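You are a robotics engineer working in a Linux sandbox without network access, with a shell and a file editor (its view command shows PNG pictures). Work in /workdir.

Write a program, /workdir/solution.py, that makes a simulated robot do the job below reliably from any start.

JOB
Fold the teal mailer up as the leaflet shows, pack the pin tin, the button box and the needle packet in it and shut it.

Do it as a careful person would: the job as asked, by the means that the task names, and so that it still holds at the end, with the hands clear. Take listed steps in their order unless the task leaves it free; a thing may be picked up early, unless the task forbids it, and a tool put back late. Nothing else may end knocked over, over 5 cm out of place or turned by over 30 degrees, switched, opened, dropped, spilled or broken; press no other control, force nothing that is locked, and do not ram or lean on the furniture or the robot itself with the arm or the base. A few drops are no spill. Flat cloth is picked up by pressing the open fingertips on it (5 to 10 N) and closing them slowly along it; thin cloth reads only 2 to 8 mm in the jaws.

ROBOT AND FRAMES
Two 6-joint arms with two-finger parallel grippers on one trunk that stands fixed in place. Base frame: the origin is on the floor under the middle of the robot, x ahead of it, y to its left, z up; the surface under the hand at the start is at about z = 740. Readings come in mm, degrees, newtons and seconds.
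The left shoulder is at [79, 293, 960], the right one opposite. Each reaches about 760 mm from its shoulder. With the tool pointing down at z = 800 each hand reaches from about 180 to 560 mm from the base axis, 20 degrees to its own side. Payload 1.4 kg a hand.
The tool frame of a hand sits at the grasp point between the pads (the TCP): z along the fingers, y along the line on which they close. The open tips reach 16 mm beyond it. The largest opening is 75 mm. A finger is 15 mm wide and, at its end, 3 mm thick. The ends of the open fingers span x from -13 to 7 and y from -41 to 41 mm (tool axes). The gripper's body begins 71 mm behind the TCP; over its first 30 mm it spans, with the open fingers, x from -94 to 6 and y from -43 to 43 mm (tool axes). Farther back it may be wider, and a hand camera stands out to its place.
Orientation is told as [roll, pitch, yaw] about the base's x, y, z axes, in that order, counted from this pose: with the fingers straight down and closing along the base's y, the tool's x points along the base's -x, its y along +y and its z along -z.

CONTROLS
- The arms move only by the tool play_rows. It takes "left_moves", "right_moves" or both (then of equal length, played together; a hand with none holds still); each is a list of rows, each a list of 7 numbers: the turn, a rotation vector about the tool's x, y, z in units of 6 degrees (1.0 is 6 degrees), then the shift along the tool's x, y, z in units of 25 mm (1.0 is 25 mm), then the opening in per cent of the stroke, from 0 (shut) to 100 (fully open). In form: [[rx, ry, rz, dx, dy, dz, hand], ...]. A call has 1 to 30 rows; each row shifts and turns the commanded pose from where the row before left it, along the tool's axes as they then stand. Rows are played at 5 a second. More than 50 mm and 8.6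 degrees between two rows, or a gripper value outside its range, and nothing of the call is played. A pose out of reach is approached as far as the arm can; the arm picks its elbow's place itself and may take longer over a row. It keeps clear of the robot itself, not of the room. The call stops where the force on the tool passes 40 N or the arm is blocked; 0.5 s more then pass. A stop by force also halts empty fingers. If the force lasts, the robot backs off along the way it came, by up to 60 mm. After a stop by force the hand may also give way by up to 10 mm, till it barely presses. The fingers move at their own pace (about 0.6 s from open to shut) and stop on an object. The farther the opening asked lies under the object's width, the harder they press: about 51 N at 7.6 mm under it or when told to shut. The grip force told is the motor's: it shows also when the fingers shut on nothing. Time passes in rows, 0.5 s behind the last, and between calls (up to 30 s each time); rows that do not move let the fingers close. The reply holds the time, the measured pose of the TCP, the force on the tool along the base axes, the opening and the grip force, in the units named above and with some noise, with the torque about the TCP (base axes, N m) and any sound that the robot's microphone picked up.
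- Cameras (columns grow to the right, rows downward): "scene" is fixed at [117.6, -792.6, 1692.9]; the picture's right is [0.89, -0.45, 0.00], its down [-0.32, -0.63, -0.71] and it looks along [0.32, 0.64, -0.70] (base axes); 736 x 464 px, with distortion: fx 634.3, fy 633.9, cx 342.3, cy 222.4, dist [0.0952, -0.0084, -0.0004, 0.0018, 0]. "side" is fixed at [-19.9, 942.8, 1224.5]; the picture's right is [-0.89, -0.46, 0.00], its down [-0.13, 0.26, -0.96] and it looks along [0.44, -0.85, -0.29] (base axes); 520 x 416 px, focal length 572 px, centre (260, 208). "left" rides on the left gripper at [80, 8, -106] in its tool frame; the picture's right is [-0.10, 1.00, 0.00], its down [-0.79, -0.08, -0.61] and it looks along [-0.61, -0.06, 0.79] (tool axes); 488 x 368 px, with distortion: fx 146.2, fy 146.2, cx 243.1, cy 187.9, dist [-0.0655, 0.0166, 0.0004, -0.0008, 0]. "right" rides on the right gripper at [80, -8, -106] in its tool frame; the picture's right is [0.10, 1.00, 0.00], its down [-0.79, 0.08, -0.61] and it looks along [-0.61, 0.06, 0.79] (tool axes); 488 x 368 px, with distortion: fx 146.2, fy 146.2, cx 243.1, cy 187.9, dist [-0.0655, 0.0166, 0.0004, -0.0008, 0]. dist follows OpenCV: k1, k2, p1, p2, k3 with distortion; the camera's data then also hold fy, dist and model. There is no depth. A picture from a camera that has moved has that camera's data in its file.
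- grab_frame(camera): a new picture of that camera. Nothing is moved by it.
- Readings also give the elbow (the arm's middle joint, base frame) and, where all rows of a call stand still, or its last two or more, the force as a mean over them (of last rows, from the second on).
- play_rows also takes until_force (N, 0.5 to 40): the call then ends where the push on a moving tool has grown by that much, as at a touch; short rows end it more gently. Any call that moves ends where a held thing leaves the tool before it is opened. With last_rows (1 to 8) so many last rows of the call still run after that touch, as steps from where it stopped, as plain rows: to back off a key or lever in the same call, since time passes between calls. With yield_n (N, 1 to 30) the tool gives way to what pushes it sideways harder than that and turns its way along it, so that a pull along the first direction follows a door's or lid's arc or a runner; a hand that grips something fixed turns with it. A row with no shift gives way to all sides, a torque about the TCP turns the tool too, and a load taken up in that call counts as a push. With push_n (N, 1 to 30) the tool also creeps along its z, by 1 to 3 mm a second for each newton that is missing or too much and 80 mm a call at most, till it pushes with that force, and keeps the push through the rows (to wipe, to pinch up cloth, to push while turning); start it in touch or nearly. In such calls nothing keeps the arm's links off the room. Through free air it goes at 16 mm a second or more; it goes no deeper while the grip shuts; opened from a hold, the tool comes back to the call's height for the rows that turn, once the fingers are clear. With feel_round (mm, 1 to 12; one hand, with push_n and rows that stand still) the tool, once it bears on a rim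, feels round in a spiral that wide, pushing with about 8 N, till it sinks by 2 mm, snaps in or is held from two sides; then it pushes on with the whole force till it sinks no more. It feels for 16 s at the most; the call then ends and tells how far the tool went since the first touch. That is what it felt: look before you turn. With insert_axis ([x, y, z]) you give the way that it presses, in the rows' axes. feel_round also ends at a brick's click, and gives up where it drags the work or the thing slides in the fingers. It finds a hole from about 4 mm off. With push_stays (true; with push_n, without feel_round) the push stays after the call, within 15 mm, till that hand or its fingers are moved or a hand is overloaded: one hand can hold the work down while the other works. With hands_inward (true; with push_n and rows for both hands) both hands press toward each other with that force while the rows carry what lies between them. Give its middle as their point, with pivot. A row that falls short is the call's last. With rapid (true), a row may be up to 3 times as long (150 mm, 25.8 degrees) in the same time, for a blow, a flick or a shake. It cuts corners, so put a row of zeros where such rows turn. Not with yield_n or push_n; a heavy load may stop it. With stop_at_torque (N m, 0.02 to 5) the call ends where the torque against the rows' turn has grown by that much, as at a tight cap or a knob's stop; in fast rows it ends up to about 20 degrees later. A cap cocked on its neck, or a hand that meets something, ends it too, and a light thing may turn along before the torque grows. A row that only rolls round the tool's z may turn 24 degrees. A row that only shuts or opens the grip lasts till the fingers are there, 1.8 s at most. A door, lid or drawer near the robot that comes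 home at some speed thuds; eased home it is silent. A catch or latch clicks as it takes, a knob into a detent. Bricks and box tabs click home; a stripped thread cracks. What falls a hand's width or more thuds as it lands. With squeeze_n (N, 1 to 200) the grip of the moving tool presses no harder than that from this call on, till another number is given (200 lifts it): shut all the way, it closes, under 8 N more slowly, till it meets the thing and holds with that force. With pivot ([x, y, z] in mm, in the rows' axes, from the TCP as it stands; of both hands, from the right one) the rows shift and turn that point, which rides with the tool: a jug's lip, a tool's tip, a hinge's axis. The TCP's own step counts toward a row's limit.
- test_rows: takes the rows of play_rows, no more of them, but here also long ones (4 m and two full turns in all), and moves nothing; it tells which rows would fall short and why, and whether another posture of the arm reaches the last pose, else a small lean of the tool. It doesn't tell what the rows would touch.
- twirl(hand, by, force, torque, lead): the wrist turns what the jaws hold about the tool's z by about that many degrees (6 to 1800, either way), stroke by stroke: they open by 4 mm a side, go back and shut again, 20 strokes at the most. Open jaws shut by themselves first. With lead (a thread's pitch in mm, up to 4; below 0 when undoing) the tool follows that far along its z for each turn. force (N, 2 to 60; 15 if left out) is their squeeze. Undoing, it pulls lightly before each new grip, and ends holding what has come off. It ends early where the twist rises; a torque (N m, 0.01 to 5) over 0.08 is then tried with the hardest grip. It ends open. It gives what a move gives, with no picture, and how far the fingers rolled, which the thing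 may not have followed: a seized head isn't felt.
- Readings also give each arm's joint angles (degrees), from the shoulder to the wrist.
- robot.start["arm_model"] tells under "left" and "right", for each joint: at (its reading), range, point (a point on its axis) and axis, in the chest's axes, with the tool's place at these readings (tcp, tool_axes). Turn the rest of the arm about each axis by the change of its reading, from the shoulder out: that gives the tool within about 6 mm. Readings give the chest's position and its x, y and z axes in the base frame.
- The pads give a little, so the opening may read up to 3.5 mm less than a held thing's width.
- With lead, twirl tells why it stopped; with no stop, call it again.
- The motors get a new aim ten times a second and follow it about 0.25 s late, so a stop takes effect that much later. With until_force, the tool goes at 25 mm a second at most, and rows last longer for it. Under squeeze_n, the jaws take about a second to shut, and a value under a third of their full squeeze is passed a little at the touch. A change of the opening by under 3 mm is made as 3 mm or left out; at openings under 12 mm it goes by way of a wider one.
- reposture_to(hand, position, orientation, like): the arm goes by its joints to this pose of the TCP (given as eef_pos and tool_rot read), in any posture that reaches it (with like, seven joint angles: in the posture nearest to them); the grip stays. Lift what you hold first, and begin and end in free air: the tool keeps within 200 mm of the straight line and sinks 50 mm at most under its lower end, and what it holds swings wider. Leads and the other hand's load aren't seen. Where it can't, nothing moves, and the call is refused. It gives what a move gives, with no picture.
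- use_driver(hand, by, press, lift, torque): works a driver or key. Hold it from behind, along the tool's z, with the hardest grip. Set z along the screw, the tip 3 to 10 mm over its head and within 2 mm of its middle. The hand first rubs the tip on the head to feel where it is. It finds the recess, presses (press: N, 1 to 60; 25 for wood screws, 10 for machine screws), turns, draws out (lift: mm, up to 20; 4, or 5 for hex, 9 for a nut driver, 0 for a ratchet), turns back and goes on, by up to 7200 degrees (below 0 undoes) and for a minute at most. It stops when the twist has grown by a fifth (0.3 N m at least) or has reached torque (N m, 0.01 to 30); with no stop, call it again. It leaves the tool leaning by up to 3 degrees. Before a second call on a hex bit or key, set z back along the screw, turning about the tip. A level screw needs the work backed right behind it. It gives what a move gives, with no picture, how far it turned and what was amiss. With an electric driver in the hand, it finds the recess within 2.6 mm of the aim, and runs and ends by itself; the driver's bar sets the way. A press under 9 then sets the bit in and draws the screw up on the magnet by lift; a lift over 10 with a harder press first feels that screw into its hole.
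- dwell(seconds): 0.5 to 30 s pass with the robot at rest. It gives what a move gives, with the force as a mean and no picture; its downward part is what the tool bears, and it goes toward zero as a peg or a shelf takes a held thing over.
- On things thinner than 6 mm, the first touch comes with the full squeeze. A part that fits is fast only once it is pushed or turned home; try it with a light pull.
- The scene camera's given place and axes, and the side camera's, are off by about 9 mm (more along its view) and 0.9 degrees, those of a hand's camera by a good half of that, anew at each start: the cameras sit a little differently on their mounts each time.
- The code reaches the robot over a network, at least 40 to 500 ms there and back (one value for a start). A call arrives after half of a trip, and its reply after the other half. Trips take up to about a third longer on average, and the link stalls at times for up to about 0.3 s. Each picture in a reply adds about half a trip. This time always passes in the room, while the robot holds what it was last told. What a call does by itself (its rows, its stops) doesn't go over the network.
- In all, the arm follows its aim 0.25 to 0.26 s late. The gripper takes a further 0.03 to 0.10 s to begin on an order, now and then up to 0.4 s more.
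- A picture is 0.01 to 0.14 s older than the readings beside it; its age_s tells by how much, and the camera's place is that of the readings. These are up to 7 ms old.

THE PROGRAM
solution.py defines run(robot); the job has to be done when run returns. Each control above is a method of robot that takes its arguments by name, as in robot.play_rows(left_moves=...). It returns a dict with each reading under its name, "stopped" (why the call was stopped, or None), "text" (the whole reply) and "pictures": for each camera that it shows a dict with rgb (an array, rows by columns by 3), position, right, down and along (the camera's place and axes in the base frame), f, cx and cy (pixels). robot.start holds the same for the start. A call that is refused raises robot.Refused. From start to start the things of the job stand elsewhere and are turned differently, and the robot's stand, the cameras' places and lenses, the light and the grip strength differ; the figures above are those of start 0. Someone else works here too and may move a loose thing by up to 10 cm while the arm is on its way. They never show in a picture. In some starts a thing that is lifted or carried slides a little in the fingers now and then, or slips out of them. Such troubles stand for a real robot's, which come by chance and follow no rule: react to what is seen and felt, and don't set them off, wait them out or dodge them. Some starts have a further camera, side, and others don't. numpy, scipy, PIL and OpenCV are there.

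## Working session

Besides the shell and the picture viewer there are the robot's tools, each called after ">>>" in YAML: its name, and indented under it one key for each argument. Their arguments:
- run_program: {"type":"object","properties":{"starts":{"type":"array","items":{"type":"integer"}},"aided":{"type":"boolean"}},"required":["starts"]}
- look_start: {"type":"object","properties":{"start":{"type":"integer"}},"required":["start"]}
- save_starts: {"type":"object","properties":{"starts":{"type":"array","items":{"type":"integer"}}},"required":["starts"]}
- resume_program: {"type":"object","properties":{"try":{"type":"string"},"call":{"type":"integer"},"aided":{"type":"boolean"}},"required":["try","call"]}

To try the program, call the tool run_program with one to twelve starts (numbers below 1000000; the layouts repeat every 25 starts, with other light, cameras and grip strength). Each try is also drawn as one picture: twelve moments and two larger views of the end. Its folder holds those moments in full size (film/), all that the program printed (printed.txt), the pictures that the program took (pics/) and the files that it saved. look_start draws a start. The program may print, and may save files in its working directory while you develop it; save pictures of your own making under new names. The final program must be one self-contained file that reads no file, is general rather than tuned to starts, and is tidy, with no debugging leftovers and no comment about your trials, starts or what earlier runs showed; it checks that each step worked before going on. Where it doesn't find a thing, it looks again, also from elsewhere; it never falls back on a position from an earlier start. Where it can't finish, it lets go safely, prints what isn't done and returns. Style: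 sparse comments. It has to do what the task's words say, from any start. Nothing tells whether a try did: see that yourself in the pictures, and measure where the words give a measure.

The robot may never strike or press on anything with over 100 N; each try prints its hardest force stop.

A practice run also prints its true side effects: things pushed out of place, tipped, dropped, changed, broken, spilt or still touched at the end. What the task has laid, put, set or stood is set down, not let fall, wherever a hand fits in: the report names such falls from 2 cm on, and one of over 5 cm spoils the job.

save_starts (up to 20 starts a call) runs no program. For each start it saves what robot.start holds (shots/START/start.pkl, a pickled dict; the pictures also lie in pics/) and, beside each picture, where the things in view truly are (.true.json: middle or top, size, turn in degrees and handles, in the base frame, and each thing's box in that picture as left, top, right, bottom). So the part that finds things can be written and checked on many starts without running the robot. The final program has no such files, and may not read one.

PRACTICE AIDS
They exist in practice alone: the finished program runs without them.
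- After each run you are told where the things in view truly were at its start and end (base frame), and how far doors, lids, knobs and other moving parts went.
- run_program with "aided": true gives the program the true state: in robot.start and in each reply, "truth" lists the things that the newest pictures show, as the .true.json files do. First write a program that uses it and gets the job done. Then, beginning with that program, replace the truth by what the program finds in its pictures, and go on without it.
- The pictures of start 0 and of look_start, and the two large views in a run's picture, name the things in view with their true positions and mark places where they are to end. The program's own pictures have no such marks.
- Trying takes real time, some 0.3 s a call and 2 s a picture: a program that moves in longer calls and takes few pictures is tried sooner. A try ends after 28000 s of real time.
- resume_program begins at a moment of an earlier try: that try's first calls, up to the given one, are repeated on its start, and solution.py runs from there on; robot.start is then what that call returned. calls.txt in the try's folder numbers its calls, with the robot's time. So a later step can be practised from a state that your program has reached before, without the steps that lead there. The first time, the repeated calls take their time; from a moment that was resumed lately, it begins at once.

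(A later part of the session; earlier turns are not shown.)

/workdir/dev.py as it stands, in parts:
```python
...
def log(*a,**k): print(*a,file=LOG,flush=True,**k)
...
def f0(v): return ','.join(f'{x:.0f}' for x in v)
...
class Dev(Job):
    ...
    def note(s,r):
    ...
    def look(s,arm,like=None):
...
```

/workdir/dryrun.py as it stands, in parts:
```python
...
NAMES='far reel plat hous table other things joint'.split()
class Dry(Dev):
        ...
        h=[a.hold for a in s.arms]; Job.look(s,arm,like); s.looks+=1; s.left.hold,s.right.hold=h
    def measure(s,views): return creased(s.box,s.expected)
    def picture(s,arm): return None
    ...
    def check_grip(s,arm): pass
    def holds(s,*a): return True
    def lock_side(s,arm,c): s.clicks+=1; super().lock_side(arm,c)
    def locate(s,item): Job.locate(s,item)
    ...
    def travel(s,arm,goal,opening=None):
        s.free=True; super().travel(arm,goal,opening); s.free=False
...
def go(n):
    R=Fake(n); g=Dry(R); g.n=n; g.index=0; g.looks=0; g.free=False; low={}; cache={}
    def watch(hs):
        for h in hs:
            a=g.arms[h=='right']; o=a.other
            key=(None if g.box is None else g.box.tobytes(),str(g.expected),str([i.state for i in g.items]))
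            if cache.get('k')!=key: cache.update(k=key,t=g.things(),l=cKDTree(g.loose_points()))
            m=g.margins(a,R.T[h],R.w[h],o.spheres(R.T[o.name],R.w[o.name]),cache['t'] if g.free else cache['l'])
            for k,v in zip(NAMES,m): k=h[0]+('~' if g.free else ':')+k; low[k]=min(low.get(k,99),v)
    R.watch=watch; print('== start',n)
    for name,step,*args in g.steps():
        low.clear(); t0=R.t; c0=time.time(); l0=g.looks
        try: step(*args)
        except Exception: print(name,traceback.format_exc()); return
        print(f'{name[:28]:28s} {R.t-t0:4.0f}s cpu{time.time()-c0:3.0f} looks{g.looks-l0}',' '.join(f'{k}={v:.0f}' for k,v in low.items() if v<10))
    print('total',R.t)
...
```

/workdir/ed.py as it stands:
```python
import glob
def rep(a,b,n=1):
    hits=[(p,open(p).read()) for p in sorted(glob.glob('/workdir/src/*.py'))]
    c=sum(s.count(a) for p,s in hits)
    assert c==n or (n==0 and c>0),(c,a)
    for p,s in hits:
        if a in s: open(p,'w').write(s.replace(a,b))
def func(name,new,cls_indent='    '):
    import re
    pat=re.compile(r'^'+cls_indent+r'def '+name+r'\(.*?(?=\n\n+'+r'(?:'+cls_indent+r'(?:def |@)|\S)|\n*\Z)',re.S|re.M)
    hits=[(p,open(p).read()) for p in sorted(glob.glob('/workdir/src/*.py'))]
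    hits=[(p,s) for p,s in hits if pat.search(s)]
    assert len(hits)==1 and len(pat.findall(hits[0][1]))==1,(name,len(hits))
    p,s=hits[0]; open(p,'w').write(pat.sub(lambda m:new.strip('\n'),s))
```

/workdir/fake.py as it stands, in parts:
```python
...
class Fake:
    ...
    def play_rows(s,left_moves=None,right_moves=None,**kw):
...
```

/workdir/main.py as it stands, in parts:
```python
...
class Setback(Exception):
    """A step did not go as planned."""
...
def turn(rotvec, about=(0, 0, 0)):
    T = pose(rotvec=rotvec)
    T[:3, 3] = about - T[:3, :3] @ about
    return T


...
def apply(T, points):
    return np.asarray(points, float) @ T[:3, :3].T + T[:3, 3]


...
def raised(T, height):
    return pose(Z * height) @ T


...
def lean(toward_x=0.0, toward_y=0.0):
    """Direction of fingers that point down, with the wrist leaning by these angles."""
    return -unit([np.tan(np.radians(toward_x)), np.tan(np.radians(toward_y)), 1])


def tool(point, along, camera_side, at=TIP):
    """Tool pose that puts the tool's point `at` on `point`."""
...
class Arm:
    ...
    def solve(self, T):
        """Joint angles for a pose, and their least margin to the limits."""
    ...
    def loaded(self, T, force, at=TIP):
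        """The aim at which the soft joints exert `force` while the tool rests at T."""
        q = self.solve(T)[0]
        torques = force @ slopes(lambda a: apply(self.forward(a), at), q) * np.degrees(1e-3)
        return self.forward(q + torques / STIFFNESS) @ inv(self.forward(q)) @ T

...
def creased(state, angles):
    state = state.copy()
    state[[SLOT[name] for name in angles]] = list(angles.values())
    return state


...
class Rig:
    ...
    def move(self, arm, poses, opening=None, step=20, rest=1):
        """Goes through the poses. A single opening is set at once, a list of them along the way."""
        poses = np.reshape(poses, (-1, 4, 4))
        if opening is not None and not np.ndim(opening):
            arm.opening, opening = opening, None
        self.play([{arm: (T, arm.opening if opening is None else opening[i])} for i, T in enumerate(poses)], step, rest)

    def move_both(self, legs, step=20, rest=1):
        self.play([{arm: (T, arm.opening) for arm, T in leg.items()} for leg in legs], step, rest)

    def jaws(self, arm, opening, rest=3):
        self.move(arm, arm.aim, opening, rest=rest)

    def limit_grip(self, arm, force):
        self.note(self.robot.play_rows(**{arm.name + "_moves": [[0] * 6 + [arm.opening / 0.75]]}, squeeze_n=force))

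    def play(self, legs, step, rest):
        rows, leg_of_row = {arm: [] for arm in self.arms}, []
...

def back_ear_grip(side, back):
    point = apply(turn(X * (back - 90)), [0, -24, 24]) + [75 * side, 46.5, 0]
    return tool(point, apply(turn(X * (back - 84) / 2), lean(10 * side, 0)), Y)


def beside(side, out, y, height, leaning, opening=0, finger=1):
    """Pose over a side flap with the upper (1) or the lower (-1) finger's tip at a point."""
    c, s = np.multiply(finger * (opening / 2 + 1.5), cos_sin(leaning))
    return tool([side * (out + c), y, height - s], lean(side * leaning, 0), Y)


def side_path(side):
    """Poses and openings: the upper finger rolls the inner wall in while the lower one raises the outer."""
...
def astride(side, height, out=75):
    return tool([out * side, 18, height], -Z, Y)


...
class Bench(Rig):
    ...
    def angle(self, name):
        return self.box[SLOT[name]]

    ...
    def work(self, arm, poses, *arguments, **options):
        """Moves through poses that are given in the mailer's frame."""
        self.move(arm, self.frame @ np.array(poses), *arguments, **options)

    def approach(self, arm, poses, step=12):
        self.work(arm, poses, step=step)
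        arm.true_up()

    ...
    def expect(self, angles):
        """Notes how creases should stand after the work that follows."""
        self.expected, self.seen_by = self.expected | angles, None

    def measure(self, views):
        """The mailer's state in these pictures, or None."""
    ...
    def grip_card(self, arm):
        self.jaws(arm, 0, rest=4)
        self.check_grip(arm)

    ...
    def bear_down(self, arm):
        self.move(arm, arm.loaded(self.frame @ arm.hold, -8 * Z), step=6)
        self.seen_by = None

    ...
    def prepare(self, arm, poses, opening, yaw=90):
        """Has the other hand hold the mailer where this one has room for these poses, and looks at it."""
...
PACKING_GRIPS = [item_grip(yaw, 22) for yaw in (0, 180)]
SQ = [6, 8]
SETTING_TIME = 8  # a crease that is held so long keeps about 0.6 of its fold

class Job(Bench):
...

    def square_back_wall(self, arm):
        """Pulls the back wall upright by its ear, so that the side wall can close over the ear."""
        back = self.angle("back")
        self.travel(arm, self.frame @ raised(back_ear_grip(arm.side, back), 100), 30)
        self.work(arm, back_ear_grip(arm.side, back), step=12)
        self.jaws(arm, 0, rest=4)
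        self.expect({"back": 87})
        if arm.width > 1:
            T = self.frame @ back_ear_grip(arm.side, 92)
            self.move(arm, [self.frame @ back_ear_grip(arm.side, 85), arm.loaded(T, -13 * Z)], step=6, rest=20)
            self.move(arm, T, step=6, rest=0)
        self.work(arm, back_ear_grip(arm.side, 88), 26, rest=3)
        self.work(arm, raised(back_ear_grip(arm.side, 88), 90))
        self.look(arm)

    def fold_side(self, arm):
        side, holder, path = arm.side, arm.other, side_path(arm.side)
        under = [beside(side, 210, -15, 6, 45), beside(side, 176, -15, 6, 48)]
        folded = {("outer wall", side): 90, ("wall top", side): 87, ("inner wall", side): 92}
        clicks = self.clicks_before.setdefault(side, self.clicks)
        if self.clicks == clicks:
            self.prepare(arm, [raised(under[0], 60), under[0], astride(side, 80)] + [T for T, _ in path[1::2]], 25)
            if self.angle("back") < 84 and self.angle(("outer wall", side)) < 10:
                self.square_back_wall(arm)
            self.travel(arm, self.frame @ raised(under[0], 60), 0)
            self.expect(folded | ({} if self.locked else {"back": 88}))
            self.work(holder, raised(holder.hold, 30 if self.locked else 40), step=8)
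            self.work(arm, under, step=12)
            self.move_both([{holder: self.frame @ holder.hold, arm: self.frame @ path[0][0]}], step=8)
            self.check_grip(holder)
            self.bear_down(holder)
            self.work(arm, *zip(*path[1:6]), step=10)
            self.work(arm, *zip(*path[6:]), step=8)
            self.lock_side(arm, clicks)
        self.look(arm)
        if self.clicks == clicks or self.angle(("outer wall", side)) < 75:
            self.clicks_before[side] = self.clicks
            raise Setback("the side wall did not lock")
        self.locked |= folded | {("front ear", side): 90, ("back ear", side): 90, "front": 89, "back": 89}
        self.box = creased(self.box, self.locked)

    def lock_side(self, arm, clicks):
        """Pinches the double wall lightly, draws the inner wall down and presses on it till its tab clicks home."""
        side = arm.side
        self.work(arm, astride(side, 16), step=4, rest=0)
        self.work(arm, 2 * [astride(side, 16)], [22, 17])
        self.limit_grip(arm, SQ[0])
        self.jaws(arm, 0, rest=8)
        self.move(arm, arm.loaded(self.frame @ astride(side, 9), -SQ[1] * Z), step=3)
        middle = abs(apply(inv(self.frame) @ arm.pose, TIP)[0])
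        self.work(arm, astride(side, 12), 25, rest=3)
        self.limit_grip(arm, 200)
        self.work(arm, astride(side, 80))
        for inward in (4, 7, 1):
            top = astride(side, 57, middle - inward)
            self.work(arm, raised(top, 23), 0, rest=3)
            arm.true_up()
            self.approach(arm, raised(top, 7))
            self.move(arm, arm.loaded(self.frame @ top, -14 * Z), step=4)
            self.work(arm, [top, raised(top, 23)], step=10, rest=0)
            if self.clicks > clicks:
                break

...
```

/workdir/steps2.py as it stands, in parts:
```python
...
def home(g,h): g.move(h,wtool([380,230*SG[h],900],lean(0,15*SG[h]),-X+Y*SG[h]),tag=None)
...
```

>>> resume_program:
  try: "068_start27"
  call: 247
  aided: true

```text
start 27: the program ran to its end; ended at 690 s after 40 calls; force stops 0; side effects: parcel front is still touched; picture: runs/070_start27/film.png
truly, at the start (base frame, mm): teal mailer middle [488.0, -218.0, 741.0], turned -116.0 degrees; pin tin middle [430.0, -30.0, 748.0], turned 82.0 degrees; teal mailer inside top [492.0, -220.0, 743.0], turned -116.0 degrees; button box middle [529.0, 101.0, 748.0], turned 117.0 degrees; needle packet middle [673.0, 81.0, 748.0], turned 176.0 degrees; teal mailer right front ear middle [381.0, -271.0, 741.0], turned to -0.0 degrees (shut 90.0, open 0.0); teal mailer front wall middle [422.0, -185.0, 741.0], turned to 0.0 degrees (shut 90.0, open 0.0); teal mailer right outer wall middle [441.0, -313.0, 741.0], turned to -0.0 degrees (shut 90.0, open 0.0); teal mailer right wall top middle [427.0, -341.0, 741.0], turned to -0.0 degrees (shut 90.0, open 0.0); teal mailer right inner wall middle [414.0, -368.0, 741.0], turned to -0.0 degrees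 (shut 90.0, open 0.0); teal mailer left front ear middle [465.0, -101.0, 741.0], turned to -0.0 degrees (shut 90.0, open 0.0); teal mailer right back ear middle [511.0, -335.0, 741.0], turned to 0.0 degrees (shut 90.0, open 0.0); teal mailer back wall middle [554.0, -251.0, 741.0], turned to -0.0 degrees (shut 90.0, open 0.0); teal mailer left outer wall middle [535.0, -123.0, 741.0], turned to -0.0 degrees (shut 90.0, open 0.0); teal mailer left wall top middle [548.0, -95.0, 741.0], turned to -0.0 degrees (shut 90.0, open 0.0); ribbon reel middle [404.0, -495.0, 778.0], turned 0.0 degrees
truly, at the end (base frame, mm): teal mailer middle [389.0, -136.0, 742.0], turned 92.0 degrees; pin tin middle [420.0, 187.0, 748.0], turned -180.0 degrees; teal mailer inside top [385.0, -136.0, 743.0], turned 92.0 degrees; button box middle [523.0, 187.0, 748.0], turned 179.0 degrees; needle packet middle [341.0, 189.0, 748.0], turned 180.0 degrees; teal mailer front wall middle [438.0, -134.0, 769.0], turned to 85.5 degrees (shut 90.0, open 0.0); teal mailer left front ear middle [421.0, -210.0, 769.0], turned to 90.1 degrees (shut 90.0, open 0.0); teal mailer left back ear middle [360.0, -212.0, 771.0], turned to 88.4 degrees (shut 90.0, open 0.0); teal mailer left outer wall middle [393.0, -242.0, 742.0], turned to 0.8 degrees (shut 90.0, open 0.0); teal mailer back wall middle [338.0, -138.0, 769.0], turned to 79.4 degrees (shut 90.0, open 0.0); teal mailer right front ear middle [415.0, -60.0, 769.0], turned to 89.4 degrees (shut 90.0, open 0.0); teal mailer left wall top middle [394.0, -273.0, 742.0], turned to -0.0 degrees (shut 90.0, open 0.0); teal mailer right inner wall middle [387.0, -64.0, 772.0], turned to 104.2 degrees (shut 90.0, open 0.0); teal mailer right wall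 top middle [387.0, -61.0, 797.0], turned to 74.8 degrees (shut 90.0, open 0.0); teal mailer right outer wall middle [386.0, -57.0, 769.0], turned to 89.6 degrees (shut 90.0, open 0.0); teal mailer right lid wing middle [297.0, -52.0, 827.0], turned to 0.2 degrees (shut 90.0, open 0.0)
truly, parts that move: teal mailer right front ear turns from 90 (shut) to 0 (open) degrees: -0 at the start, -0 to 96.9 on the way, 89.4 at the end; teal mailer front wall turns from 90 (shut) to 0 (open) degrees: 0 at the start, 0 to 88.4 on the way, 85.5 at the end; teal mailer right outer wall turns from 90 (shut) to 0 (open) degrees: -0 at the start, -0 to 90.9 on the way, 89.6 at the end; teal mailer right wall top turns from 90 (shut) to 0 (open) degrees: -0 at the start, -0 to 84.3 on the way, 74.8 at the end; teal mailer right inner wall turns from 90 (shut) to 0 (open) degrees: -0 at the start, -0 to 111.1 on the way, 104.2 at the end; teal mailer left front ear turns from 90 (shut) to 0 (open) degrees: -0 at the start, -0 to 90.2 on the way, 90.1 at the end; teal mailer right back ear turns from 90 (shut) to 0 (open) degrees: 0 at the start, 0 to 92.5 on the way, 89.5 at the end; teal mailer back wall turns from 90 (shut) to 0 (open) degrees: -0 at the start, -0 to 83.9 on the way, 79.4 at the end
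```

```bash
cd /workdir; ./trc 070 255 320 | cut -c1-150
```

```text
255 square_back_wall:1581 l 77,33,27 d2,2,-3 F1,0,1 w29.9
256 square_back_wall:1582 l 79,33,27 d4,2,-3 F-1,0,6 w4.0 r -24,-47,30 d8,2,7 F-0,1,9 w2.6 bear+=84 box3,1,-2,0
257 square_back_wall:1586 l 83,27,21 d-3,9,14 F-5,-2,20 w4.0 back=84
258 square_back_wall:1587 l 81,27,26 d6,5,2 F-7,-2,3 w4.0 r -24,-46,31 d8,3,8 F1,0,9 w2.6
259 square_back_wall:1588 l 77,25,24 d2,1,-1 F-1,-2,0 w26.0 r -24,-49,30 d8,0,7 F-0,0,4 w2.6
260 square_back_wall:1589 l 76,24,114 d1,1,-1 F-0,-0,-1 w26.0
261 travel:810 l -20,-4,212 d2,-0,-0 F-2,-2,0 w26.0
263 travel:810 l 211,-16,69 d-0,-1,4 F-0,-2,-1 w0.0 r -26,-50,30 d8,0,7 F-1,0,7 w2.6
264 attempt:1789 l 209,-15,67 d-2,0,2 F1,2,0 w0.0 r -27,-50,75 d-2,0,-0 F0,-1,-0 w2.6 front=63 back=80 box-1,-5,-0,23
265 attempt:1789 l 175,-16,6 d-2,-1,1 F2,-1,0 w0.0 box-5,-5,-0,23
266 attempt:1789 l 172,-11,20 d-0,-1,0 F0,-1,-1 w0.0 r -27,-48,33 d-2,2,-1 F-1,2,1 w2.6 front=84 owal+=12 wtop+=7 iwal+=6 box-3,0,-0,1
267 bear_down:1291 r -30,-47,30 d6,-0,7 F0,1,8 w2.6
268 attempt:1789 l 70,17,65 d-2,-1,1 F3,2,1 w50.4 bear+=91 owal+=91 wtop+=15 iwal+=12 box-5,2,1,0
269 attempt:1789 l 61,17,62 d-0,-1,3 F1,-0,-1 w50.4 fear+=97 wtop+=37
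270 attempt:1789 l 57,18,56 d-3,-0,4 F1,0,2 w47.3 wtop+=57
271 attempt:1789 l 58,16,53 d-6,-2,8 F0,-0,2 w40.7 fear+=92 wtop+=61
272 attempt:1789 l 62,16,48 d-6,-2,8 F1,2,4 w35.6 wtop+=65 iwal+=8
273 attempt:1789 l 63,17,46 d-7,-1,11 F1,1,6 w31.0 wtop+=68
274 attempt:1789 l 69,16,34 d-17,-6,23 F-2,-1,8 w31.2 wtop+=79 iwal+=50
275 attempt:1789 l 61,18,39 d-5,0,6 F1,1,1 w30.8 bear+=89 iwal+=41
276 attempt:1789 l 61,19,35 d-5,1,7 F1,0,3 w27.7 owal+=88 wtop+=83 iwal+=51
277 attempt:1789 l 62,19,27 d-3,1,5 F3,3,3 w27.7 wtop+=84 iwal+=64
278 attempt:1789 l 69,17,20 d-6,-1,6 F-4,-0,3 w27.7 iwal+=77
279 attempt:1789 l 69,15,24 d-6,-3,6 F-0,0,-2 w16.7 g4 front=88 wtop+=80 iwal+=89 box-3,2,-0,3
280 attempt:1789 l 72,15,23 d-3,-3,5 F-1,-1,0 w9.2 g8 r -28,-47,31 d7,-0,8 F-0,-0,2 w2.6 fear+=90 wtop+=69 iwal+=111
281 attempt:1789 l 73,15,22 d-2,-3,4 F-4,-2,-1 w9.2 g9 r -29,-46,29 d7,1,6 F-1,0,11 w2.6
282 attempt:1789 l 72,17,17 d-6,1,18 F-2,-1,4 w8.8 g52 r -27,-47,31 d8,0,8 F-0,1,2 w2.6 front=86 wtop+=75 iwal+=105 box-3,2,-0,0
283 attempt:1789 l 75,19,13 d-3,3,13 F-2,-2,24 w8.6 g52 r -28,-46,29 d7,1,6 F-3,-1,13 w2.6
284 attempt:1789 l 78,21,10 d3,3,-0 F-1,-1,0 w24.6
285 attempt:1789 l 78,21,80 d3,3,-0 F-4,-2,-1 w24.6 lid=-36
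286 travel:810 l 64,19,192 d0,3,-3 F-2,-1,1 w24.6
```

```bash
cd /workdir && cat runs/070_start27/log.txt | cut -c1-200; sed -n '279,285p' runs/070_start27/calls.txt | cut -c1-330
```

```text
[11] roll and lock the left side wall t=602 call=247 F11
  carry r 393,-133,93
  look l #0 392,-135,93 err -1.0,-1.4,-0.3 mv 3
  look l #1 391,-133,92 err -1.1,0.1,0.1 mv 3 back 82/83 bear+ 90/84
  left 280
  left 282
  look l #2 387,-139,92 err -1.8,-3.2,-0.3 mv 7 back 79/79 owal+ 89/90 wtop+ 87/75 iwal+ 92/104
cut at 689.4 287
279 673.6 s play_rows
280 675.4 s play_rows
281 677.5 s play_rows
282 680.4 s play_rows
283 682.8 s play_rows
284 684.2 s play_rows
285 685.8 s play_rows
```

```bash
cd /workdir && cat > exp.py <<'E'
from dev import *
class E1(Dev):
    def lock_side(s,arm,clicks):
        side=arm.side; s.verbose=arm
        s.work(arm,astride(side,14),step=4,rest=0)
        s.work(arm,[astride(side,17),astride(side,20)],[22,16],step=4)
        for w in (11.5,10.8,10.0,9.3):
            s.jaws(arm,w,rest=7)
            s.work(arm,astride(side,5),step=3)
            s.jaws(arm,17,rest=3)
            s.work(arm,astride(side,20),step=4)
            log('w',w,s.calls)
        s.work(arm,astride(side,10),25,rest=3)
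        s.work(arm,astride(side,80))
        s.look(arm)
        raise KeyboardInterrupt
E
python3 -c "import solution"; rm -f log.txt trace.txt
```

```text
(no output)
```

>>> resume_program:
  try: "068_start27"
  call: 247
  aided: true

```text
start 27: the program ran to its end; ended at 705 s after 44 calls; force stops 0; side effects: parcel front is still touched; picture: runs/071_start27/film.png
truly, at the start (base frame, mm): teal mailer middle [488.0, -218.0, 741.0], turned -116.0 degrees; pin tin middle [430.0, -30.0, 748.0], turned 82.0 degrees; teal mailer inside top [492.0, -220.0, 743.0], turned -116.0 degrees; button box middle [529.0, 101.0, 748.0], turned 117.0 degrees; needle packet middle [673.0, 81.0, 748.0], turned 176.0 degrees; teal mailer right front ear middle [381.0, -271.0, 741.0], turned to -0.0 degrees (shut 90.0, open 0.0); teal mailer front wall middle [422.0, -185.0, 741.0], turned to 0.0 degrees (shut 90.0, open 0.0); teal mailer right outer wall middle [441.0, -313.0, 741.0], turned to -0.0 degrees (shut 90.0, open 0.0); teal mailer right wall top middle [427.0, -341.0, 741.0], turned to -0.0 degrees (shut 90.0, open 0.0); teal mailer right inner wall middle [414.0, -368.0, 741.0], turned to -0.0 degrees (shut 90.0, open 0.0); teal mailer left front ear middle [465.0, -101.0, 741.0], turned to -0.0 degrees (shut 90.0, open 0.0); teal mailer right back ear middle [511.0, -335.0, 741.0], turned to 0.0 degrees (shut 90.0, open 0.0); teal mailer back wall middle [554.0, -251.0, 741.0], turned to -0.0 degrees (shut 90.0, open 0.0); teal mailer left outer wall middle [535.0, -123.0, 741.0], turned to -0.0 degrees (shut 90.0, open 0.0); teal mailer left wall top middle [548.0, -95.0, 741.0], turned to -0.0 degrees (shut 90.0, open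 0.0); ribbon reel middle [404.0, -495.0, 778.0], turned 0.0 degrees
truly, at the end (base frame, mm): teal mailer middle [388.0, -134.0, 742.0], turned 92.0 degrees; pin tin middle [420.0, 187.0, 748.0], turned -180.0 degrees; teal mailer inside top [384.0, -134.0, 743.0], turned 92.0 degrees; button box middle [523.0, 187.0, 748.0], turned 179.0 degrees; needle packet middle [341.0, 189.0, 748.0], turned 180.0 degrees; teal mailer front wall middle [437.0, -132.0, 769.0], turned to 85.1 degrees (shut 90.0, open 0.0); teal mailer left front ear middle [419.0, -208.0, 769.0], turned to 90.1 degrees (shut 90.0, open 0.0); teal mailer left back ear middle [359.0, -211.0, 771.0], turned to 88.4 degrees (shut 90.0, open 0.0); teal mailer left outer wall middle [392.0, -240.0, 742.0], turned to 0.5 degrees (shut 90.0, open 0.0); teal mailer back wall middle [336.0, -136.0, 769.0], turned to 78.3 degrees (shut 90.0, open 0.0); teal mailer right front ear middle [414.0, -58.0, 769.0], turned to 89.3 degrees (shut 90.0, open 0.0); teal mailer left wall top middle [393.0, -271.0, 742.0], turned to -0.0 degrees (shut 90.0, open 0.0); teal mailer right inner wall middle [385.0, -47.0, 801.0], turned to 67.2 degrees (shut 90.0, open 0.0); teal mailer right wall top middle [384.0, -22.0, 788.0], turned to 41.2 degrees (shut 90.0, open 0.0); teal mailer right back ear middle [353.0, -60.0, 771.0], turned to 87.9 degrees (shut 90.0, open 0.0); teal mailer right outer wall middle [385.0, -39.0, 763.0], turned to 51.6 degrees (shut 90.0, open 0.0)
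truly, parts that move: teal mailer right front ear turns from 90 (shut) to 0 (open) degrees: -0 at the start, -0 to 91.8 on the way, 89.3 at the end; teal mailer front wall turns from 90 (shut) to 0 (open) degrees: 0 at the start, 0 to 87.5 on the way, 85.1 at the end; teal mailer right outer wall turns from 90 (shut) to 0 (open) degrees: -0 at the start, -0 to 90.6 on the way, 51.6 at the end; teal mailer right wall top turns from 90 (shut) to 0 (open) degrees: -0 at the start, -0 to 74.7 on the way, 41.2 at the end; teal mailer right inner wall turns from 90 (shut) to 0 (open) degrees: -0 at the start, -0 to 113.6 on the way, 67.2 at the end; teal mailer left front ear turns from 90 (shut) to 0 (open) degrees: -0 at the start, -0 to 90.2 on the way, 90.1 at the end; teal mailer right back ear turns from 90 (shut) to 0 (open) degrees: 0 at the start, 0 to 90.7 on the way, 87.9 at the end; teal mailer back wall turns from 90 (shut) to 0 (open) degrees: -0 at the start, -0 to 83.6 on the way, 78.3 at the end
```

```bash
cd /workdir; ./trc 071 268 320 | cut -c1-150 | sed 's/ r -[^b]*w2\.[0-9]//'; grep -E "left|^w|click" runs/071*/log.txt | tr '\n' '|'
```

```text
268 fold_side:1608 l 70,18,67 d-2,0,3 F2,1,3 w50.6 bear+=91 owal+=91 wtop+=14 iwal+=12
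269 fold_side:1609 l 62,15,34 d-3,-3,8 F-1,-1,2 w27.7 wtop+=74 iwal+=68
270 fold_side:1610 l 67,14,20 d-8,-4,6 F-3,-3,1 w27.5 iwal+=86
271 fold_side:1610 l 69,12,26 d-6,-6,6 F-2,-0,-2 w16.1 g1 front=87 fear+=89 wtop+=75 iwal+=94 box-4,1,0,2
272 fold_side:1610 l 71,13,27 d-4,-5,7 F3,2,0 w11.7 g1 wtop+=68 iwal+=108 box-4,1,0,0
273 fold_side:1610 l 71,13,9 d-4,-5,4 F-0,1,2 w11.4 g1 wtop+=70
274 fold_side:1610 l 72,13,8 d-3,-5,3 F1,2,1 w16.5 g0 wtop+=69
275 fold_side:1610 l 69,11,25 d-6,-7,5 F-1,0,-1 w16.7 g0 wtop+=64 iwal+=104
276 fold_side:1610 l 71,12,26 d-4,-6,6 F-1,-1,-0 w11.0 g2 wtop+=66 iwal+=110
277 fold_side:1610 l 72,13,9 d-3,-5,4 F-0,-0,1 w11.0 g0 wtop+=69
278 fold_side:1610 l 72,13,8 d-3,-5,3 F1,2,1 w16.9 g0 wtop+=67 iwal+=107
279 fold_side:1610 l 69,12,25 d-6,-6,5 F-2,-0,-1 w16.9 g1 wtop+=63 iwal+=104
280 fold_side:1610 l 72,12,28 d-3,-6,8 F3,2,-1 w9.2 g4 wtop+=66 iwal+=114 box-3,1,0,2
281 fold_side:1610 l 72,14,13 d-3,-4,8 F1,1,7 w9.5 g5 wtop+=70 iwal+=111 box-3,1,0,0
282 fold_side:1610 l 72,14,8 d-3,-4,3 F1,1,1 w17.4 g0 wtop+=67 iwal+=108
283 fold_side:1610 l 69,12,25 d-6,-6,5 F-1,-0,0 w17.6 g0 wtop+=62 iwal+=104
284 fold_side:1610 l 72,13,26 d-3,-5,6 F-3,-3,-2 w9.2 g5 wtop+=66 iwal+=114
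285 fold_side:1610 l 72,15,13 d-3,-3,8 F1,0,7 w9.2 g5 wtop+=70 iwal+=110
286 fold_side:1610 l 72,14,9 d-3,-4,4 F0,0,1 w17.4 g0 wtop+=66 iwal+=108
287 fold_side:1610 l 70,12,26 d-5,-6,6 F-3,-3,0 w17.4 g1 wtop+=61 iwal+=105
288 fold_side:1610 l 71,13,14 d-4,-5,4 F1,1,1 w25.5 wtop+=63
289 fold_side:1610 l 76,16,87 d1,-2,7 F-2,-1,1 w25.3 bear+=88 owal+=52 wtop+=41 iwal+=67
290 travel:810 l 118,-3,167 d-1,0,3 F-2,-3,0 w25.3
[11] roll and lock the left side wall t=602 call=247 F11|w 11.5 275|w 10.8 279|w 10.0 283|w 9.3 287|
```

```bash
cd /workdir && python3 - <<'E'
from ed import *
func('back_ear_grip','''def back_ear_grip(side, back):
    return turn(X * (back - 90), 46.5 * Y) @ tool([75 * side, 26, 30], lean(4 * side, -12), Y)
''','')
func('square_back_wall','''    def square_back_wall(self, arm):
        """Pulls the back wall upright by its ear, which would otherwise stand in the side wall's way."""
        grip = back_ear_grip(arm.side, self.angle("back"))
        self.travel(arm, self.frame @ raised(grip, 90), 30)
        self.approach(arm, grip)
        self.grip_card(arm)
        self.expect({"back": 86})
        self.work(arm, back_ear_grip(arm.side, 93), step=5, rest=10)
        self.work(arm, back_ear_grip(arm.side, 87), step=5, rest=0)
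        self.jaws(arm, 26)
        self.work(arm, raised(back_ear_grip(arm.side, 87), 90))
        self.look(arm)
''')
func('fold_side','''    def fold_side(self, arm):
        side, holder, path = arm.side, arm.other, side_path(arm.side)
        under = [beside(side, 210, -15, 6, 45), beside(side, 176, -15, 6, 48)]
        folded = {("outer wall", side): 90, ("wall top", side): 87, ("inner wall", side): 92}
        clicks = self.clicks_before.setdefault(side, self.clicks)
        self.prepare(arm, [raised(under[0], 60), under[0], astride(side, 80)] + [T for T, _ in path[1::2]], 25)
        if self.angle(("outer wall", side)) < 75:
            flat = self.angle(("outer wall", side)) < 20
            if flat and self.angle("back") < 85:
                self.square_back_wall(arm)
            self.travel(arm, self.frame @ raised(under[0], 60), 0)
            self.expect(folded)
            self.work(holder, raised(turn(-6.5 * flat * side * Y, -78 * side * X) @ holder.hold, 1), step=5)
            self.work(arm, under, step=12)
            self.move_both([{holder: self.frame @ holder.hold, arm: self.frame @ path[0][0]}], step=8)
            self.check_grip(holder)
            self.bear_down(holder)
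            self.work(arm, *zip(*path[1:6]), step=10)
            self.work(arm, *zip(*path[6:]), step=8)
            self.pinch_side(arm)
            if self.angle(("outer wall", side)) < 75:
                self.clicks_before[side] = self.clicks
                raise Setback("the side wall springs open")
        self.press_side(arm, clicks)
        self.locked |= folded | {("front ear", side): 90, ("back ear", side): 90, "front": 89, "back": 89}
        self.box = creased(self.box, self.locked)
''')
func('lock_side','''    def pinch_side(self, arm):
        """Closes the double wall with a light pinch and strokes the inner wall down, so its tab finds the slot."""
        side = arm.side
        self.work(arm, astride(side, 14), step=4, rest=0)
        self.work(arm, [astride(side, 17), astride(side, 20)], [22, 16], step=4)
        self.jaws(arm, 10, rest=7)
        self.move(arm, arm.loaded(self.frame @ astride(side, 8), -6 * Z), step=3)
        self.work(arm, astride(side, 10), 25, rest=3)
        self.work(arm, astride(side, 80))
        self.look(arm)

    def press_side(self, arm, clicks):
        """Presses on the wall's top till the tab has clicked home."""
        for count, out in enumerate((71.5, 69, 74, 66.5)):
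            top = astride(arm.side, 57, out)
            self.travel(arm, self.frame @ raised(top, 25), 0)
            self.approach(arm, raised(top, 9))
            self.move(arm, arm.loaded(self.frame @ top, -14 * Z), step=4, rest=3)
            self.work(arm, [top, raised(top, 25)], step=10, rest=0)
            self.seen_by = None
            if count and self.clicks > clicks:
                return
        raise Setback("the side wall does not lock")
''')
rep('SQ = [6, 8]\n','')
rep('''                self.limit_grip(arm, 200)
''','')
rep('''    def limit_grip(self, arm, force):
        self.note(self.robot.play_rows(**{arm.name + "_moves": [[0] * 6 + [arm.opening / 0.75]]}, squeeze_n=force))

''','')
s=open('dryrun.py').read().replace("def lock_side(s,arm,c): s.clicks+=1; super().lock_side(arm,c)","def press_side(s,arm,c): s.clicks+=1; super().press_side(arm,c)")
open('dryrun.py','w').write(s)
E
(for n in 0 8; do ./dr $n > tmp/dr$n.txt & done; wait; cat tmp/dr0.txt tmp/dr8.txt); ./sol "('068_start27',11),patience=0,until=13"
```

```text
== start 0
total 969.4000000000481
== start 8
fold the back wall 94s cpu 3 looks4 l:table=-9 r:reel=-1
roll and lock the left side 67s cpu 3 looks2 l~joint=-5 l:joint=-38
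total 948.6000000000453
```

```bash
cd /workdir && python3 - <<'E'
s=open('dryrun.py').read()
s=s.replace("for k,v in zip(NAMES,m): k=h[0]+('~' if g.free else ':')+k; low[k]=min(low.get(k,99),v)",
"""for k,v in zip(NAMES,m):
                k=h[0]+('~' if g.free else ':')+k
                if v<low.get(k,99):
                    low[k]=v
                    if v<0: where[k]=[f.name+str(f.lineno) for f in traceback.extract_stack() if f.filename.endswith('main.py') and f.name not in('play','move','work','jaws','move_both','approach')][-2:]+[f0(a.solve(R.T[h])[0])]""")
s=s.replace("low={}; cache={}","low={}; cache={}; where={}")
s=s.replace("""f'{k}={v:.0f}' for k,v in low.items() if v<10))""","""f'{k}={v:.0f}'+(str(where[k]).replace("'",'') if v<0 and k[2:]!='table' else '') for k,v in low.items() if v<10))""")
s=s.replace("def measure(s,views): return creased(s.box,s.expected)","def measure(s,views): return creased(s.box,s.expected|({'back':74} if any(k[0]=='back ear' and v>60 for k,v in s.expected.items()) else {}))")
open('dryrun.py','w').write(s)
E
sed -i 's/cut -c1-170/cut -c1-260/' dr; (for n in 0 8; do ./dr $n > tmp/dr$n.txt & done; wait; cat tmp/dr0.txt tmp/dr8.txt)
```

```text
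== start 0
roll and lock the left side 81s cpu 6 looks3 l~joint=-3[glances860, travel807, 45,66,27,89,81,41] l:joint=-10[fold_side1594, square_back_wall1582, 45,68,25,91,81,45]
total 998.8000000000521
== start 8
fold the back wall 94s cpu 4 looks4 l:table=-9 r:reel=-1[fold_back_wall1486, take_lid1456, 1,53,94,26,27,2]
roll and lock the left side 69s cpu 5 looks2 l~joint=-5[glances860, travel807, 34,65,28,90,81,34] l:joint=-38[fold_side1594, square_back_wall1579, 32,85,14,92,79,29]
total 940.6000000000439
```

```bash
cd /workdir && python3 - <<'E'
from ed import *
func('back_ear_grip','''def back_ear_grip(side, back):
    return tool(apply(turn(X * (back - 90)), [0, -22, 27]) + [75 * side, 46.5, 0], lean(4 * side, 7), Y)
''','')
func('square_back_wall','''    def square_back_wall(self, arm):
        """Pulls the back wall upright by its ear, which would otherwise stand in the side wall's way."""
        back = self.angle("back")
        self.travel(arm, self.frame @ raised(back_ear_grip(arm.side, back), 80), 26)
        self.expect({"back": 86})
        for start, end in ((back, 84), (84, 94))[int(back > 82):]:
            grip = back_ear_grip(arm.side, start)
            self.approach(arm, grip)
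            self.grip_card(arm)
            self.work(arm, turn(X * (end - start), 46.5 * Y) @ grip, step=5, rest=8)
            self.jaws(arm, 22)
        self.work(arm, raised(grip, 80))
        self.look(arm)
''')
E
(for n in 0 8; do ./dr $n > tmp/dr$n.txt & done; wait; cat tmp/dr0.txt tmp/dr8.txt); ./sol "('068_start27',11),patience=0,until=13"
```

```text
== start 0
total 1003.6000000000525
== start 8
fold the back wall 94s cpu 5 looks4 l:table=-9 r:reel=-1[fold_back_wall1486, take_lid1456, 1,53,94,26,27,2]
total 945.0000000000446
```

>>> resume_program:
  try: "068_start27"
  call: 247
  aided: true

```text
start 27: the program ran to its end; ended at 780 s after 82 calls; force stops 0; side effects: parcel front is still touched; picture: runs/072_start27/film.png
truly, at the start (base frame, mm): teal mailer middle [488.0, -218.0, 741.0], turned -116.0 degrees; pin tin middle [430.0, -30.0, 748.0], turned 82.0 degrees; teal mailer inside top [492.0, -220.0, 743.0], turned -116.0 degrees; button box middle [529.0, 101.0, 748.0], turned 117.0 degrees; needle packet middle [673.0, 81.0, 748.0], turned 176.0 degrees; teal mailer right front ear middle [381.0, -271.0, 741.0], turned to -0.0 degrees (shut 90.0, open 0.0); teal mailer front wall middle [422.0, -185.0, 741.0], turned to 0.0 degrees (shut 90.0, open 0.0); teal mailer right outer wall middle [441.0, -313.0, 741.0], turned to -0.0 degrees (shut 90.0, open 0.0); teal mailer right wall top middle [427.0, -341.0, 741.0], turned to -0.0 degrees (shut 90.0, open 0.0); teal mailer right inner wall middle [414.0, -368.0, 741.0], turned to -0.0 degrees (shut 90.0, open 0.0); teal mailer left front ear middle [465.0, -101.0, 741.0], turned to -0.0 degrees (shut 90.0, open 0.0); teal mailer right back ear middle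 [511.0, -335.0, 741.0], turned to 0.0 degrees (shut 90.0, open 0.0); teal mailer back wall middle [554.0, -251.0, 741.0], turned to -0.0 degrees (shut 90.0, open 0.0); teal mailer left outer wall middle [535.0, -123.0, 741.0], turned to -0.0 degrees (shut 90.0, open 0.0); teal mailer left wall top middle [548.0, -95.0, 741.0], turned to -0.0 degrees (shut 90.0, open 0.0); ribbon reel middle [404.0, -495.0, 778.0], turned 0.0 degrees
truly, at the end (base frame, mm): teal mailer middle [387.0, -36.0, 742.0], turned 93.0 degrees; pin tin middle [420.0, 187.0, 748.0], turned -180.0 degrees; teal mailer inside top [383.0, -36.0, 743.0], turned 93.0 degrees; button box middle [523.0, 187.0, 748.0], turned 179.0 degrees; needle packet middle [341.0, 189.0, 748.0], turned 180.0 degrees; teal mailer front wall middle [433.0, -34.0, 769.0], turned to 89.7 degrees (shut 90.0, open 0.0); teal mailer right front ear middle [409.0, 40.0, 768.0], turned to 89.4 degrees (shut 90.0, open 0.0); teal mailer left wall top middle [391.0, -111.0, 796.0], turned to 95.0 degrees (shut 90.0, open 0.0); teal mailer right inner wall middle [383.0, 35.0, 769.0], turned to 85.1 degrees (shut 90.0, open 0.0); teal mailer right wall top middle [383.0, 39.0, 796.0], turned to 94.1 degrees (shut 90.0, open 0.0); teal mailer left lid wing middle [318.0, -127.0, 833.0], turned to 0.3 degrees (shut 90.0, open 0.0); teal mailer right outer wall middle [382.0, 42.0, 769.0], turned to 89.5 degrees (shut 90.0, open 0.0); teal mailer left inner wall middle [390.0, -107.0, 769.0], turned to 84.2 degrees (shut 90.0, open 0.0); teal mailer left outer wall middle [391.0, -115.0, 769.0], turned to 89.5 degrees (shut 90.0, open 0.0); teal mailer left back ear middle [364.0, -113.0, 768.0], turned to 89.4 degrees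 (shut 90.0, open 0.0); teal mailer right back ear middle [356.0, 38.0, 768.0], turned to 89.4 degrees (shut 90.0, open 0.0)
truly, parts that move: teal mailer right front ear turns from 90 (shut) to 0 (open) degrees: -0 at the start, -0 to 91.8 on the way, 89.4 at the end; teal mailer front wall turns from 90 (shut) to 0 (open) degrees: 0 at the start, 0 to 91.4 on the way, 89.7 at the end; teal mailer right outer wall turns from 90 (shut) to 0 (open) degrees: -0 at the start, -0 to 90.6 on the way, 89.5 at the end; teal mailer right wall top turns from 90 (shut) to 0 (open) degrees: -0 at the start, -0 to 94.8 on the way, 94.1 at the end; teal mailer right inner wall turns from 90 (shut) to 0 (open) degrees: -0 at the start, -0 to 107.8 on the way, 85.1 at the end; teal mailer left front ear turns from 90 (shut) to 0 (open) degrees: -0 at the start, -0 to 90.2 on the way, 89.4 at the end; teal mailer right back ear turns from 90 (shut) to 0 (open) degrees: 0 at the start, 0 to 91.1 on the way, 89.4 at the end; teal mailer back wall turns from 90 (shut) to 0 (open) degrees: -0 at the start, -0 to 92.9 on the way, 89.3 at the end
```

```bash
cd /workdir; ./lg 072 11 13; ./trc 072 254 345 | cut -c1-150 | grep -v travel | sed 's/ r -[^b]*w2\.[0-9]//'
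```

```text
== 072_start27
[11] roll and lock the left side wall t=602 call=247 F11| carry r 393,-133,93| look l #0 392,-135,93 err -0.8,-1.1,-0.3 mv 3| look l #1 388,-132,91 err -2.5,-0.5,-0.6 mv 5 back 83/84| left 275| 277 heard: click| look l #2 385,-136,91 err -1.0,-3.1,-0.1 mv 5 lid -23 owal+ 88/90 wtop+ 60/82 iwal+ 64/97
[12] roll and lock the right side wall t=694 call=289 F16| look l #3 384,-134,91 err -0.6,-1.4,0.1 mv 2 lid -37/-36 wtop+ 87/94 iwal+ 92/85| carry l 390,-37,94| look r #4 390,-35,93 err -0.3,-0.1,-0.7 mv 2 wtop+ 87/94 iwal+ 92/85| left 313| left 315| 317 heard: click| look r #5 388,-36,93 err 0.5,0.2,-0.3 mv 2 wtop+ 87/94 iwal+ 92/85 owal- 91/90 wtop- 86/84 iwal- 92/95
[13] place the mailer for packing t=780 call=329 F16|cut at 779.8 329|
255 square_back_wall:1579 l 76,35,30 d1,1,-3 F3,2,1 w26.0
256 grip_card:1258 l 78,34,31 d3,0,-2 F-3,-1,-0 w2.4 back=72 box3,0,-2,1
257 square_back_wall:1581 l 80,28,28 d5,0,-2 F-2,1,1 w2.4 back=84 bear+=86
258 square_back_wall:1582 l 78,27,26 d3,-0,-3 F-2,-2,0 w22.4
259 square_back_wall:1579 l 74,27,29 d-1,-0,-0 F-3,-1,-0 w22.4
260 grip_card:1258 l 78,27,29 d3,-0,0 F-1,1,0 w2.6
261 square_back_wall:1581 l 79,23,25 d4,0,0 F-3,-2,3 w2.4 back=93
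262 square_back_wall:1582 l 76,22,26 d1,-1,0 F2,1,1 w21.6 g0 back=84
263 square_back_wall:1583 l 73,28,107 d-2,1,-2 F-0,-1,-1 w21.6 g0
267 fold_side:1598 l 210,-15,66 d-1,0,2 F-0,1,1 w0.0 owal-=4 wtop-=1 box-2,-0,-0,7
268 fold_side:1599 l 175,-15,8 d-2,-0,3 F1,-0,1 w0.0
269 fold_side:1600 l 171,-11,21 d-1,-1,2 F1,-2,-2 w0.0 owal+=12 wtop+=7 iwal+=6 owal-=1 box2,1,1,3
270 bear_down:1287 back=82 box-2,3,1,0
271 fold_side:1603 l 71,18,67 d-1,0,3 F4,2,2 w50.4 bear+=91 owal+=91 wtop+=14 iwal+=12
272 fold_side:1604 l 63,16,33 d-2,-2,7 F-2,-1,2 w27.9 wtop+=88 iwal+=52
273 pinch_side:1616 l 68,14,19 d-7,-4,5 F-4,-2,1 w27.9 wtop+=89 iwal+=68
274 pinch_side:1617 l 71,13,23 d-4,-5,3 F0,0,-4 w15.6 g6 front=86 fear+=89 wtop+=78 iwal+=92
275 pinch_side:1618 l 73,13,24 d-2,-5,4 F1,0,0 w9.7 g2 wtop+=72 iwal+=108 box-1,3,-0,2
276 pinch_side:1618 l 73,14,22 d-2,-4,2 F-3,-2,-0 w9.7 g2 wtop+=75 iwal+=105
277 pinch_side:1619 l 75,15,1 d-2,-2,-1 F2,2,4 w9.7 g2 back=87 wtop+=83 iwal+=97 box-1,3,-0,0
278 pinch_side:1620 l 77,18,11 d2,-0,1 F-0,-1,-1 w24.6 box-1,3,-0,2
279 pinch_side:1621 l 76,17,81 d1,-1,1 F-2,-2,0 w24.6 lid=-36
283 press_side:1629 l 72,16,65 d1,-2,-1 F2,3,-0 w0.0
284 press_side:1630 l 72,19,51 d-3,5,9 F-2,-1,16 w0.0 wtop+=95 iwal+=85 box3,-1,0,0
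285 press_side:1631 l 71,19,84 d-1,1,2 F-1,-1,-1 w0.0 box3,-1,0,2
287 press_side:1629 l 70,17,66 d1,-1,0 F-1,-2,0 w0.0
288 press_side:1630 l 69,15,41 d-3,1,-0 F0,0,1 w0.0
289 press_side:1631 l 68,19,83 d-1,1,1 F1,1,-2 w0.0
290 let_go:1292 box3,1,0,2
291 let_go:1293 r -23,-48,32 d-0,2,-2 F-0,-2,-1 w29.7 box3,-0,0,0
292 let_go:1294 r -93,-50,116 d-1,-0,1 F-0,3,-0 w29.7
297 take_wall:1276 l 27,-46,34 d1,1,-1 F1,-1,0 w29.9
298 grip_card:1258 l 24,-46,35 d-2,0,-0 F2,1,1 w2.6 front=89
299 bear_down:1287 l 27,-45,31 d-16,-9,17 F1,1,12 w2.6
300 carry:1301 l 23,-48,38 d-3,-1,3 F0,2,-1 w2.6
301 carry:1302 l 126,-54,36 d0,-1,1 F-1,-1,-1 w2.6 box99,-7,3,0
302 bear_down:1287 l 27,-45,32 d-14,-8,14 F1,0,12 w2.6 r -330,81,164 d-1,-1,1 F-0,1,1 w29.7
306 fold_side:1598 l 32,-47,42 d2,-2,-0 F-1,-2,-1 w2.6 r -210,-12,66 d1,3,1 F0,2,-1 w0.0 box3,0,-0,6
307 fold_side:1599 r -176,-12,4 d1,3,-1 F-0,-2,-1 w0.0
308 fold_side:1600 l 23,-44,35 d-3,1,0 F1,2,1 w2.6 r -174,-7,18 d-2,3,-1 F-1,-3,-2 w0.0 owal-=13 wtop-=7 iwal-=6 box0,3,-0,1
309 bear_down:1287 l 26,-44,32 d-15,-8,14 F-1,-2,12 w2.6
310 fold_side:1603 l 25,-42,32 d-16,-7,14 F1,-1,10 w2.6 r -72,21,64 d-0,3,-0 F-3,0,-0 w50.4 owal-=90 wtop-=19 iwal-=12
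311 fold_side:1604 r -66,22,24 d-1,4,-2 F-0,1,3 w27.5 wtop-=99 iwal-=47
312 pinch_side:1616 r -70,21,13 d5,3,-1 F2,1,4 w27.7 iwal-=59
313 pinch_side:1617 l 23,-43,34 d-17,-8,16 F0,-0,2 w2.6 r -72,20,17 d3,2,-3 F0,0,-1 w14.7 g5 wtop-=74 iwal-=98
314 pinch_side:1617 l 24,-42,32 d-16,-7,14 F1,-1,10 w2.6 r -74,19,19 d1,1,-1 F1,-1,-5 w14.5 g4 front=91
315 pinch_side:1618 l 23,-43,34 d-18,-8,16 F0,0,1 w2.6 r -75,19,20 d-0,1,-0 F-0,0,-2 w9.5 g2 wtop-=72 iwal-=108
316 pinch_side:1618 l 24,-43,32 d-16,-7,14 F-1,-1,11 w2.6 r -76,19,20 d-1,1,0 F1,-2,-3 w9.5 g2
317 pinch_side:1619 r -77,20,5 d-1,4,1 F-1,1,4 w9.7 g2 wtop-=84 iwal-=96
318 pinch_side:1620 r -76,21,12 d-1,3,2 F-0,-0,-1 w24.4
319 pinch_side:1621 r -75,19,81 d-0,1,1 F-1,1,0 w24.4
323 press_side:1629 r -73,19,64 d-1,1,-2 F-1,1,1 w0.0
324 press_side:1630 r -74,17,52 d-0,3,5 F-1,1,14 w0.0 wtop-=95 iwal-=84
325 press_side:1631 r -73,19,83 d-1,1,1 F0,-0,-0 w0.0
327 press_side:1629 r -70,17,65 d-1,-1,-1 F0,-1,1 w0.0
328 press_side:1630 r -71,16,52 d-0,2,5 F0,-3,16 w0.0
329 press_side:1631 r -69,17,83 d0,-1,1 F1,1,-1 w0.0
```

```bash
cd /workdir
for d in runs/066* runs/067* runs/068*; do echo $d $(grep -E '^\[(6|7)\]' $d/log.txt | sed 's/.* F/F/') $(awk '/^\[5\]/,/^\[7\]/' $d/log.txt | grep -o 'push lag.*' | cut -c10-); done; grep -n "push:" runs/068_start27/trace.txt | head -12 | cut -c1-150 | sed 's/ l -[^r]*w0.0//'; ./trc 068_start32 176 198 | cut -c1-160 | grep -v travel
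```

```text
runs/066_start1 F24 F27 0.6 0.4
runs/066_start21 F23 F31 -1.6 0.3
runs/066_start8 F23 F25 0.3 0.4
runs/066_start9 F22 F30 -0.4 0.4
runs/067_start14
runs/067_start3 F20 F27 0.4 0.5
runs/067_start46 F22 F30 -0.5 0.7
runs/067_start5 F22 F31 0.0 -0.1
runs/068_start27 F22 F25 0.6 0.7
runs/068_start29 F19 F27 0.9 1.0
runs/068_start31 F25 F30 0.5 0.1
runs/068_start32 F23 F28 -0.6 0.8
101:128 push:1330 l 4,-27,-3 d-2,18,20 F-1,-1,22 w0.0 r -7,154,59 d-1,2,-7 F-1,-1,-5 w2.2 back=24 lid=9
102:129 push:1330 r -6,145,73 d0,5,-10 F-2,0,-4 w2.2 front=2 back=29 box3,3,0,2
103:130 push:1330 r -6,128,92 d-0,12,-12 F2,5,-2 w2.2 back=42 lid=4
104:131 push:1330 r -7,96,110 d-1,17,-11 F2,5,-2 w2.2 back=71 lid=-13 box2,2,1,0
105:132 push:1330 l 4,-26,-3 d-2,19,19 F0,-2,19 w0.0 r -6,50,111 d2,15,-6 F3,6,4 w2.2 back=110 lid=-41
106:133 push:1330 r -5,22,100 d2,10,-1 F1,6,6 w2.2 back=136 lid=-60
107:134 push:1330 r -5,18,94 d1,7,5 F5,3,12 w2.2 back=142 lid=-66 bear-=-14
108:135 push:1330 r -5,17,92 d1,8,4 F2,5,13 w2.2 back=145 lid=-69 bear-=-22
132:161 push:1330 l 26,-62,40 d1,-1,-5 F0,-3,-2 w0.0 front=69
133:162 push:1330 l 25,-43,42 d-0,-2,-3 F2,-3,0 w0.0 front=95
134:163 push:1330 l 26,-21,33 d1,-1,-1 F1,-3,2 w0.0 front=126
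135:164 push:1330 l 26,-12,26 d1,-2,2 F3,-10,8 w0.0 front=140 fear+=-9 fear-=-9
178 take_wall:1280 l 28,-44,30 d2,-1,-5 F-0,0,1 w30.0
179 grip_card:1262 l 26,-45,32 d-0,-1,-3 F0,1,1 w2.4 front=94 back=81
180 bear_down:1291 l 29,-46,27 d-13,6,8 F3,-2,10 w2.4
181 carry:1305 l 24,-44,34 d-2,-0,-1 F-0,1,-0 w2.4 box-4,2,-0,2
182 carry:1306 l -44,11,33 d-1,-1,-2 F2,-0,2 w2.4 box1,44,-87,2
183 bear_down:1291 l 31,-40,27 d-10,-9,11 F-0,-1,12 w2.4 r -306,93,165 d1,-2,1 F1,-0,-0 w0.0 box-1,4,1,0
187 fold_ear:1564 r -90,-78,20 d3,-0,0 F1,-2,-1 w0.0
188 push:1330 r -101,-34,22 d-1,-7,1 F-1,-3,-2 w0.0 fear-=26
189 push:1330 r -95,-29,20 d-6,-11,-1 F-5,-3,0 w0.0 fear-=40
190 push:1330 l 32,-40,27 d-9,-6,11 F3,-1,9 w2.5 r -80,-32,19 d-16,-11,-4 F-10,-2,4 w0.0 fear-=58 box4,4,-1,0
191 push:1330 l 34,-41,27 d-6,-7,11 F8,1,12 w2.5 r -68,-46,19 d-18,-7,-7 F-14,1,6 w0.0 fear-=77 box7,3,-0,0
192 push:1330 r -67,-46,17 d-19,-7,-4 F-17,4,12 w0.0
193 fold_ear:1569 l 35,-41,26 d-5,-7,10 F9,1,15 w2.5 fear-=79
194 fold_ear:1571 l 32,-38,27 d-9,-4,11 F2,1,11 w2.5 r -142,-24,132 d-1,-0,2 F-1,-2,-1 w0.0 fear-=45 box4,7,-1,0
197 limit_grip:730 l 28,-44,27 d-9,-4,11 F2,1,11 w2.5 r 22,15,192 d1,2,-2 F-0,-1,0 w0.0
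198 withdraw:1763
```

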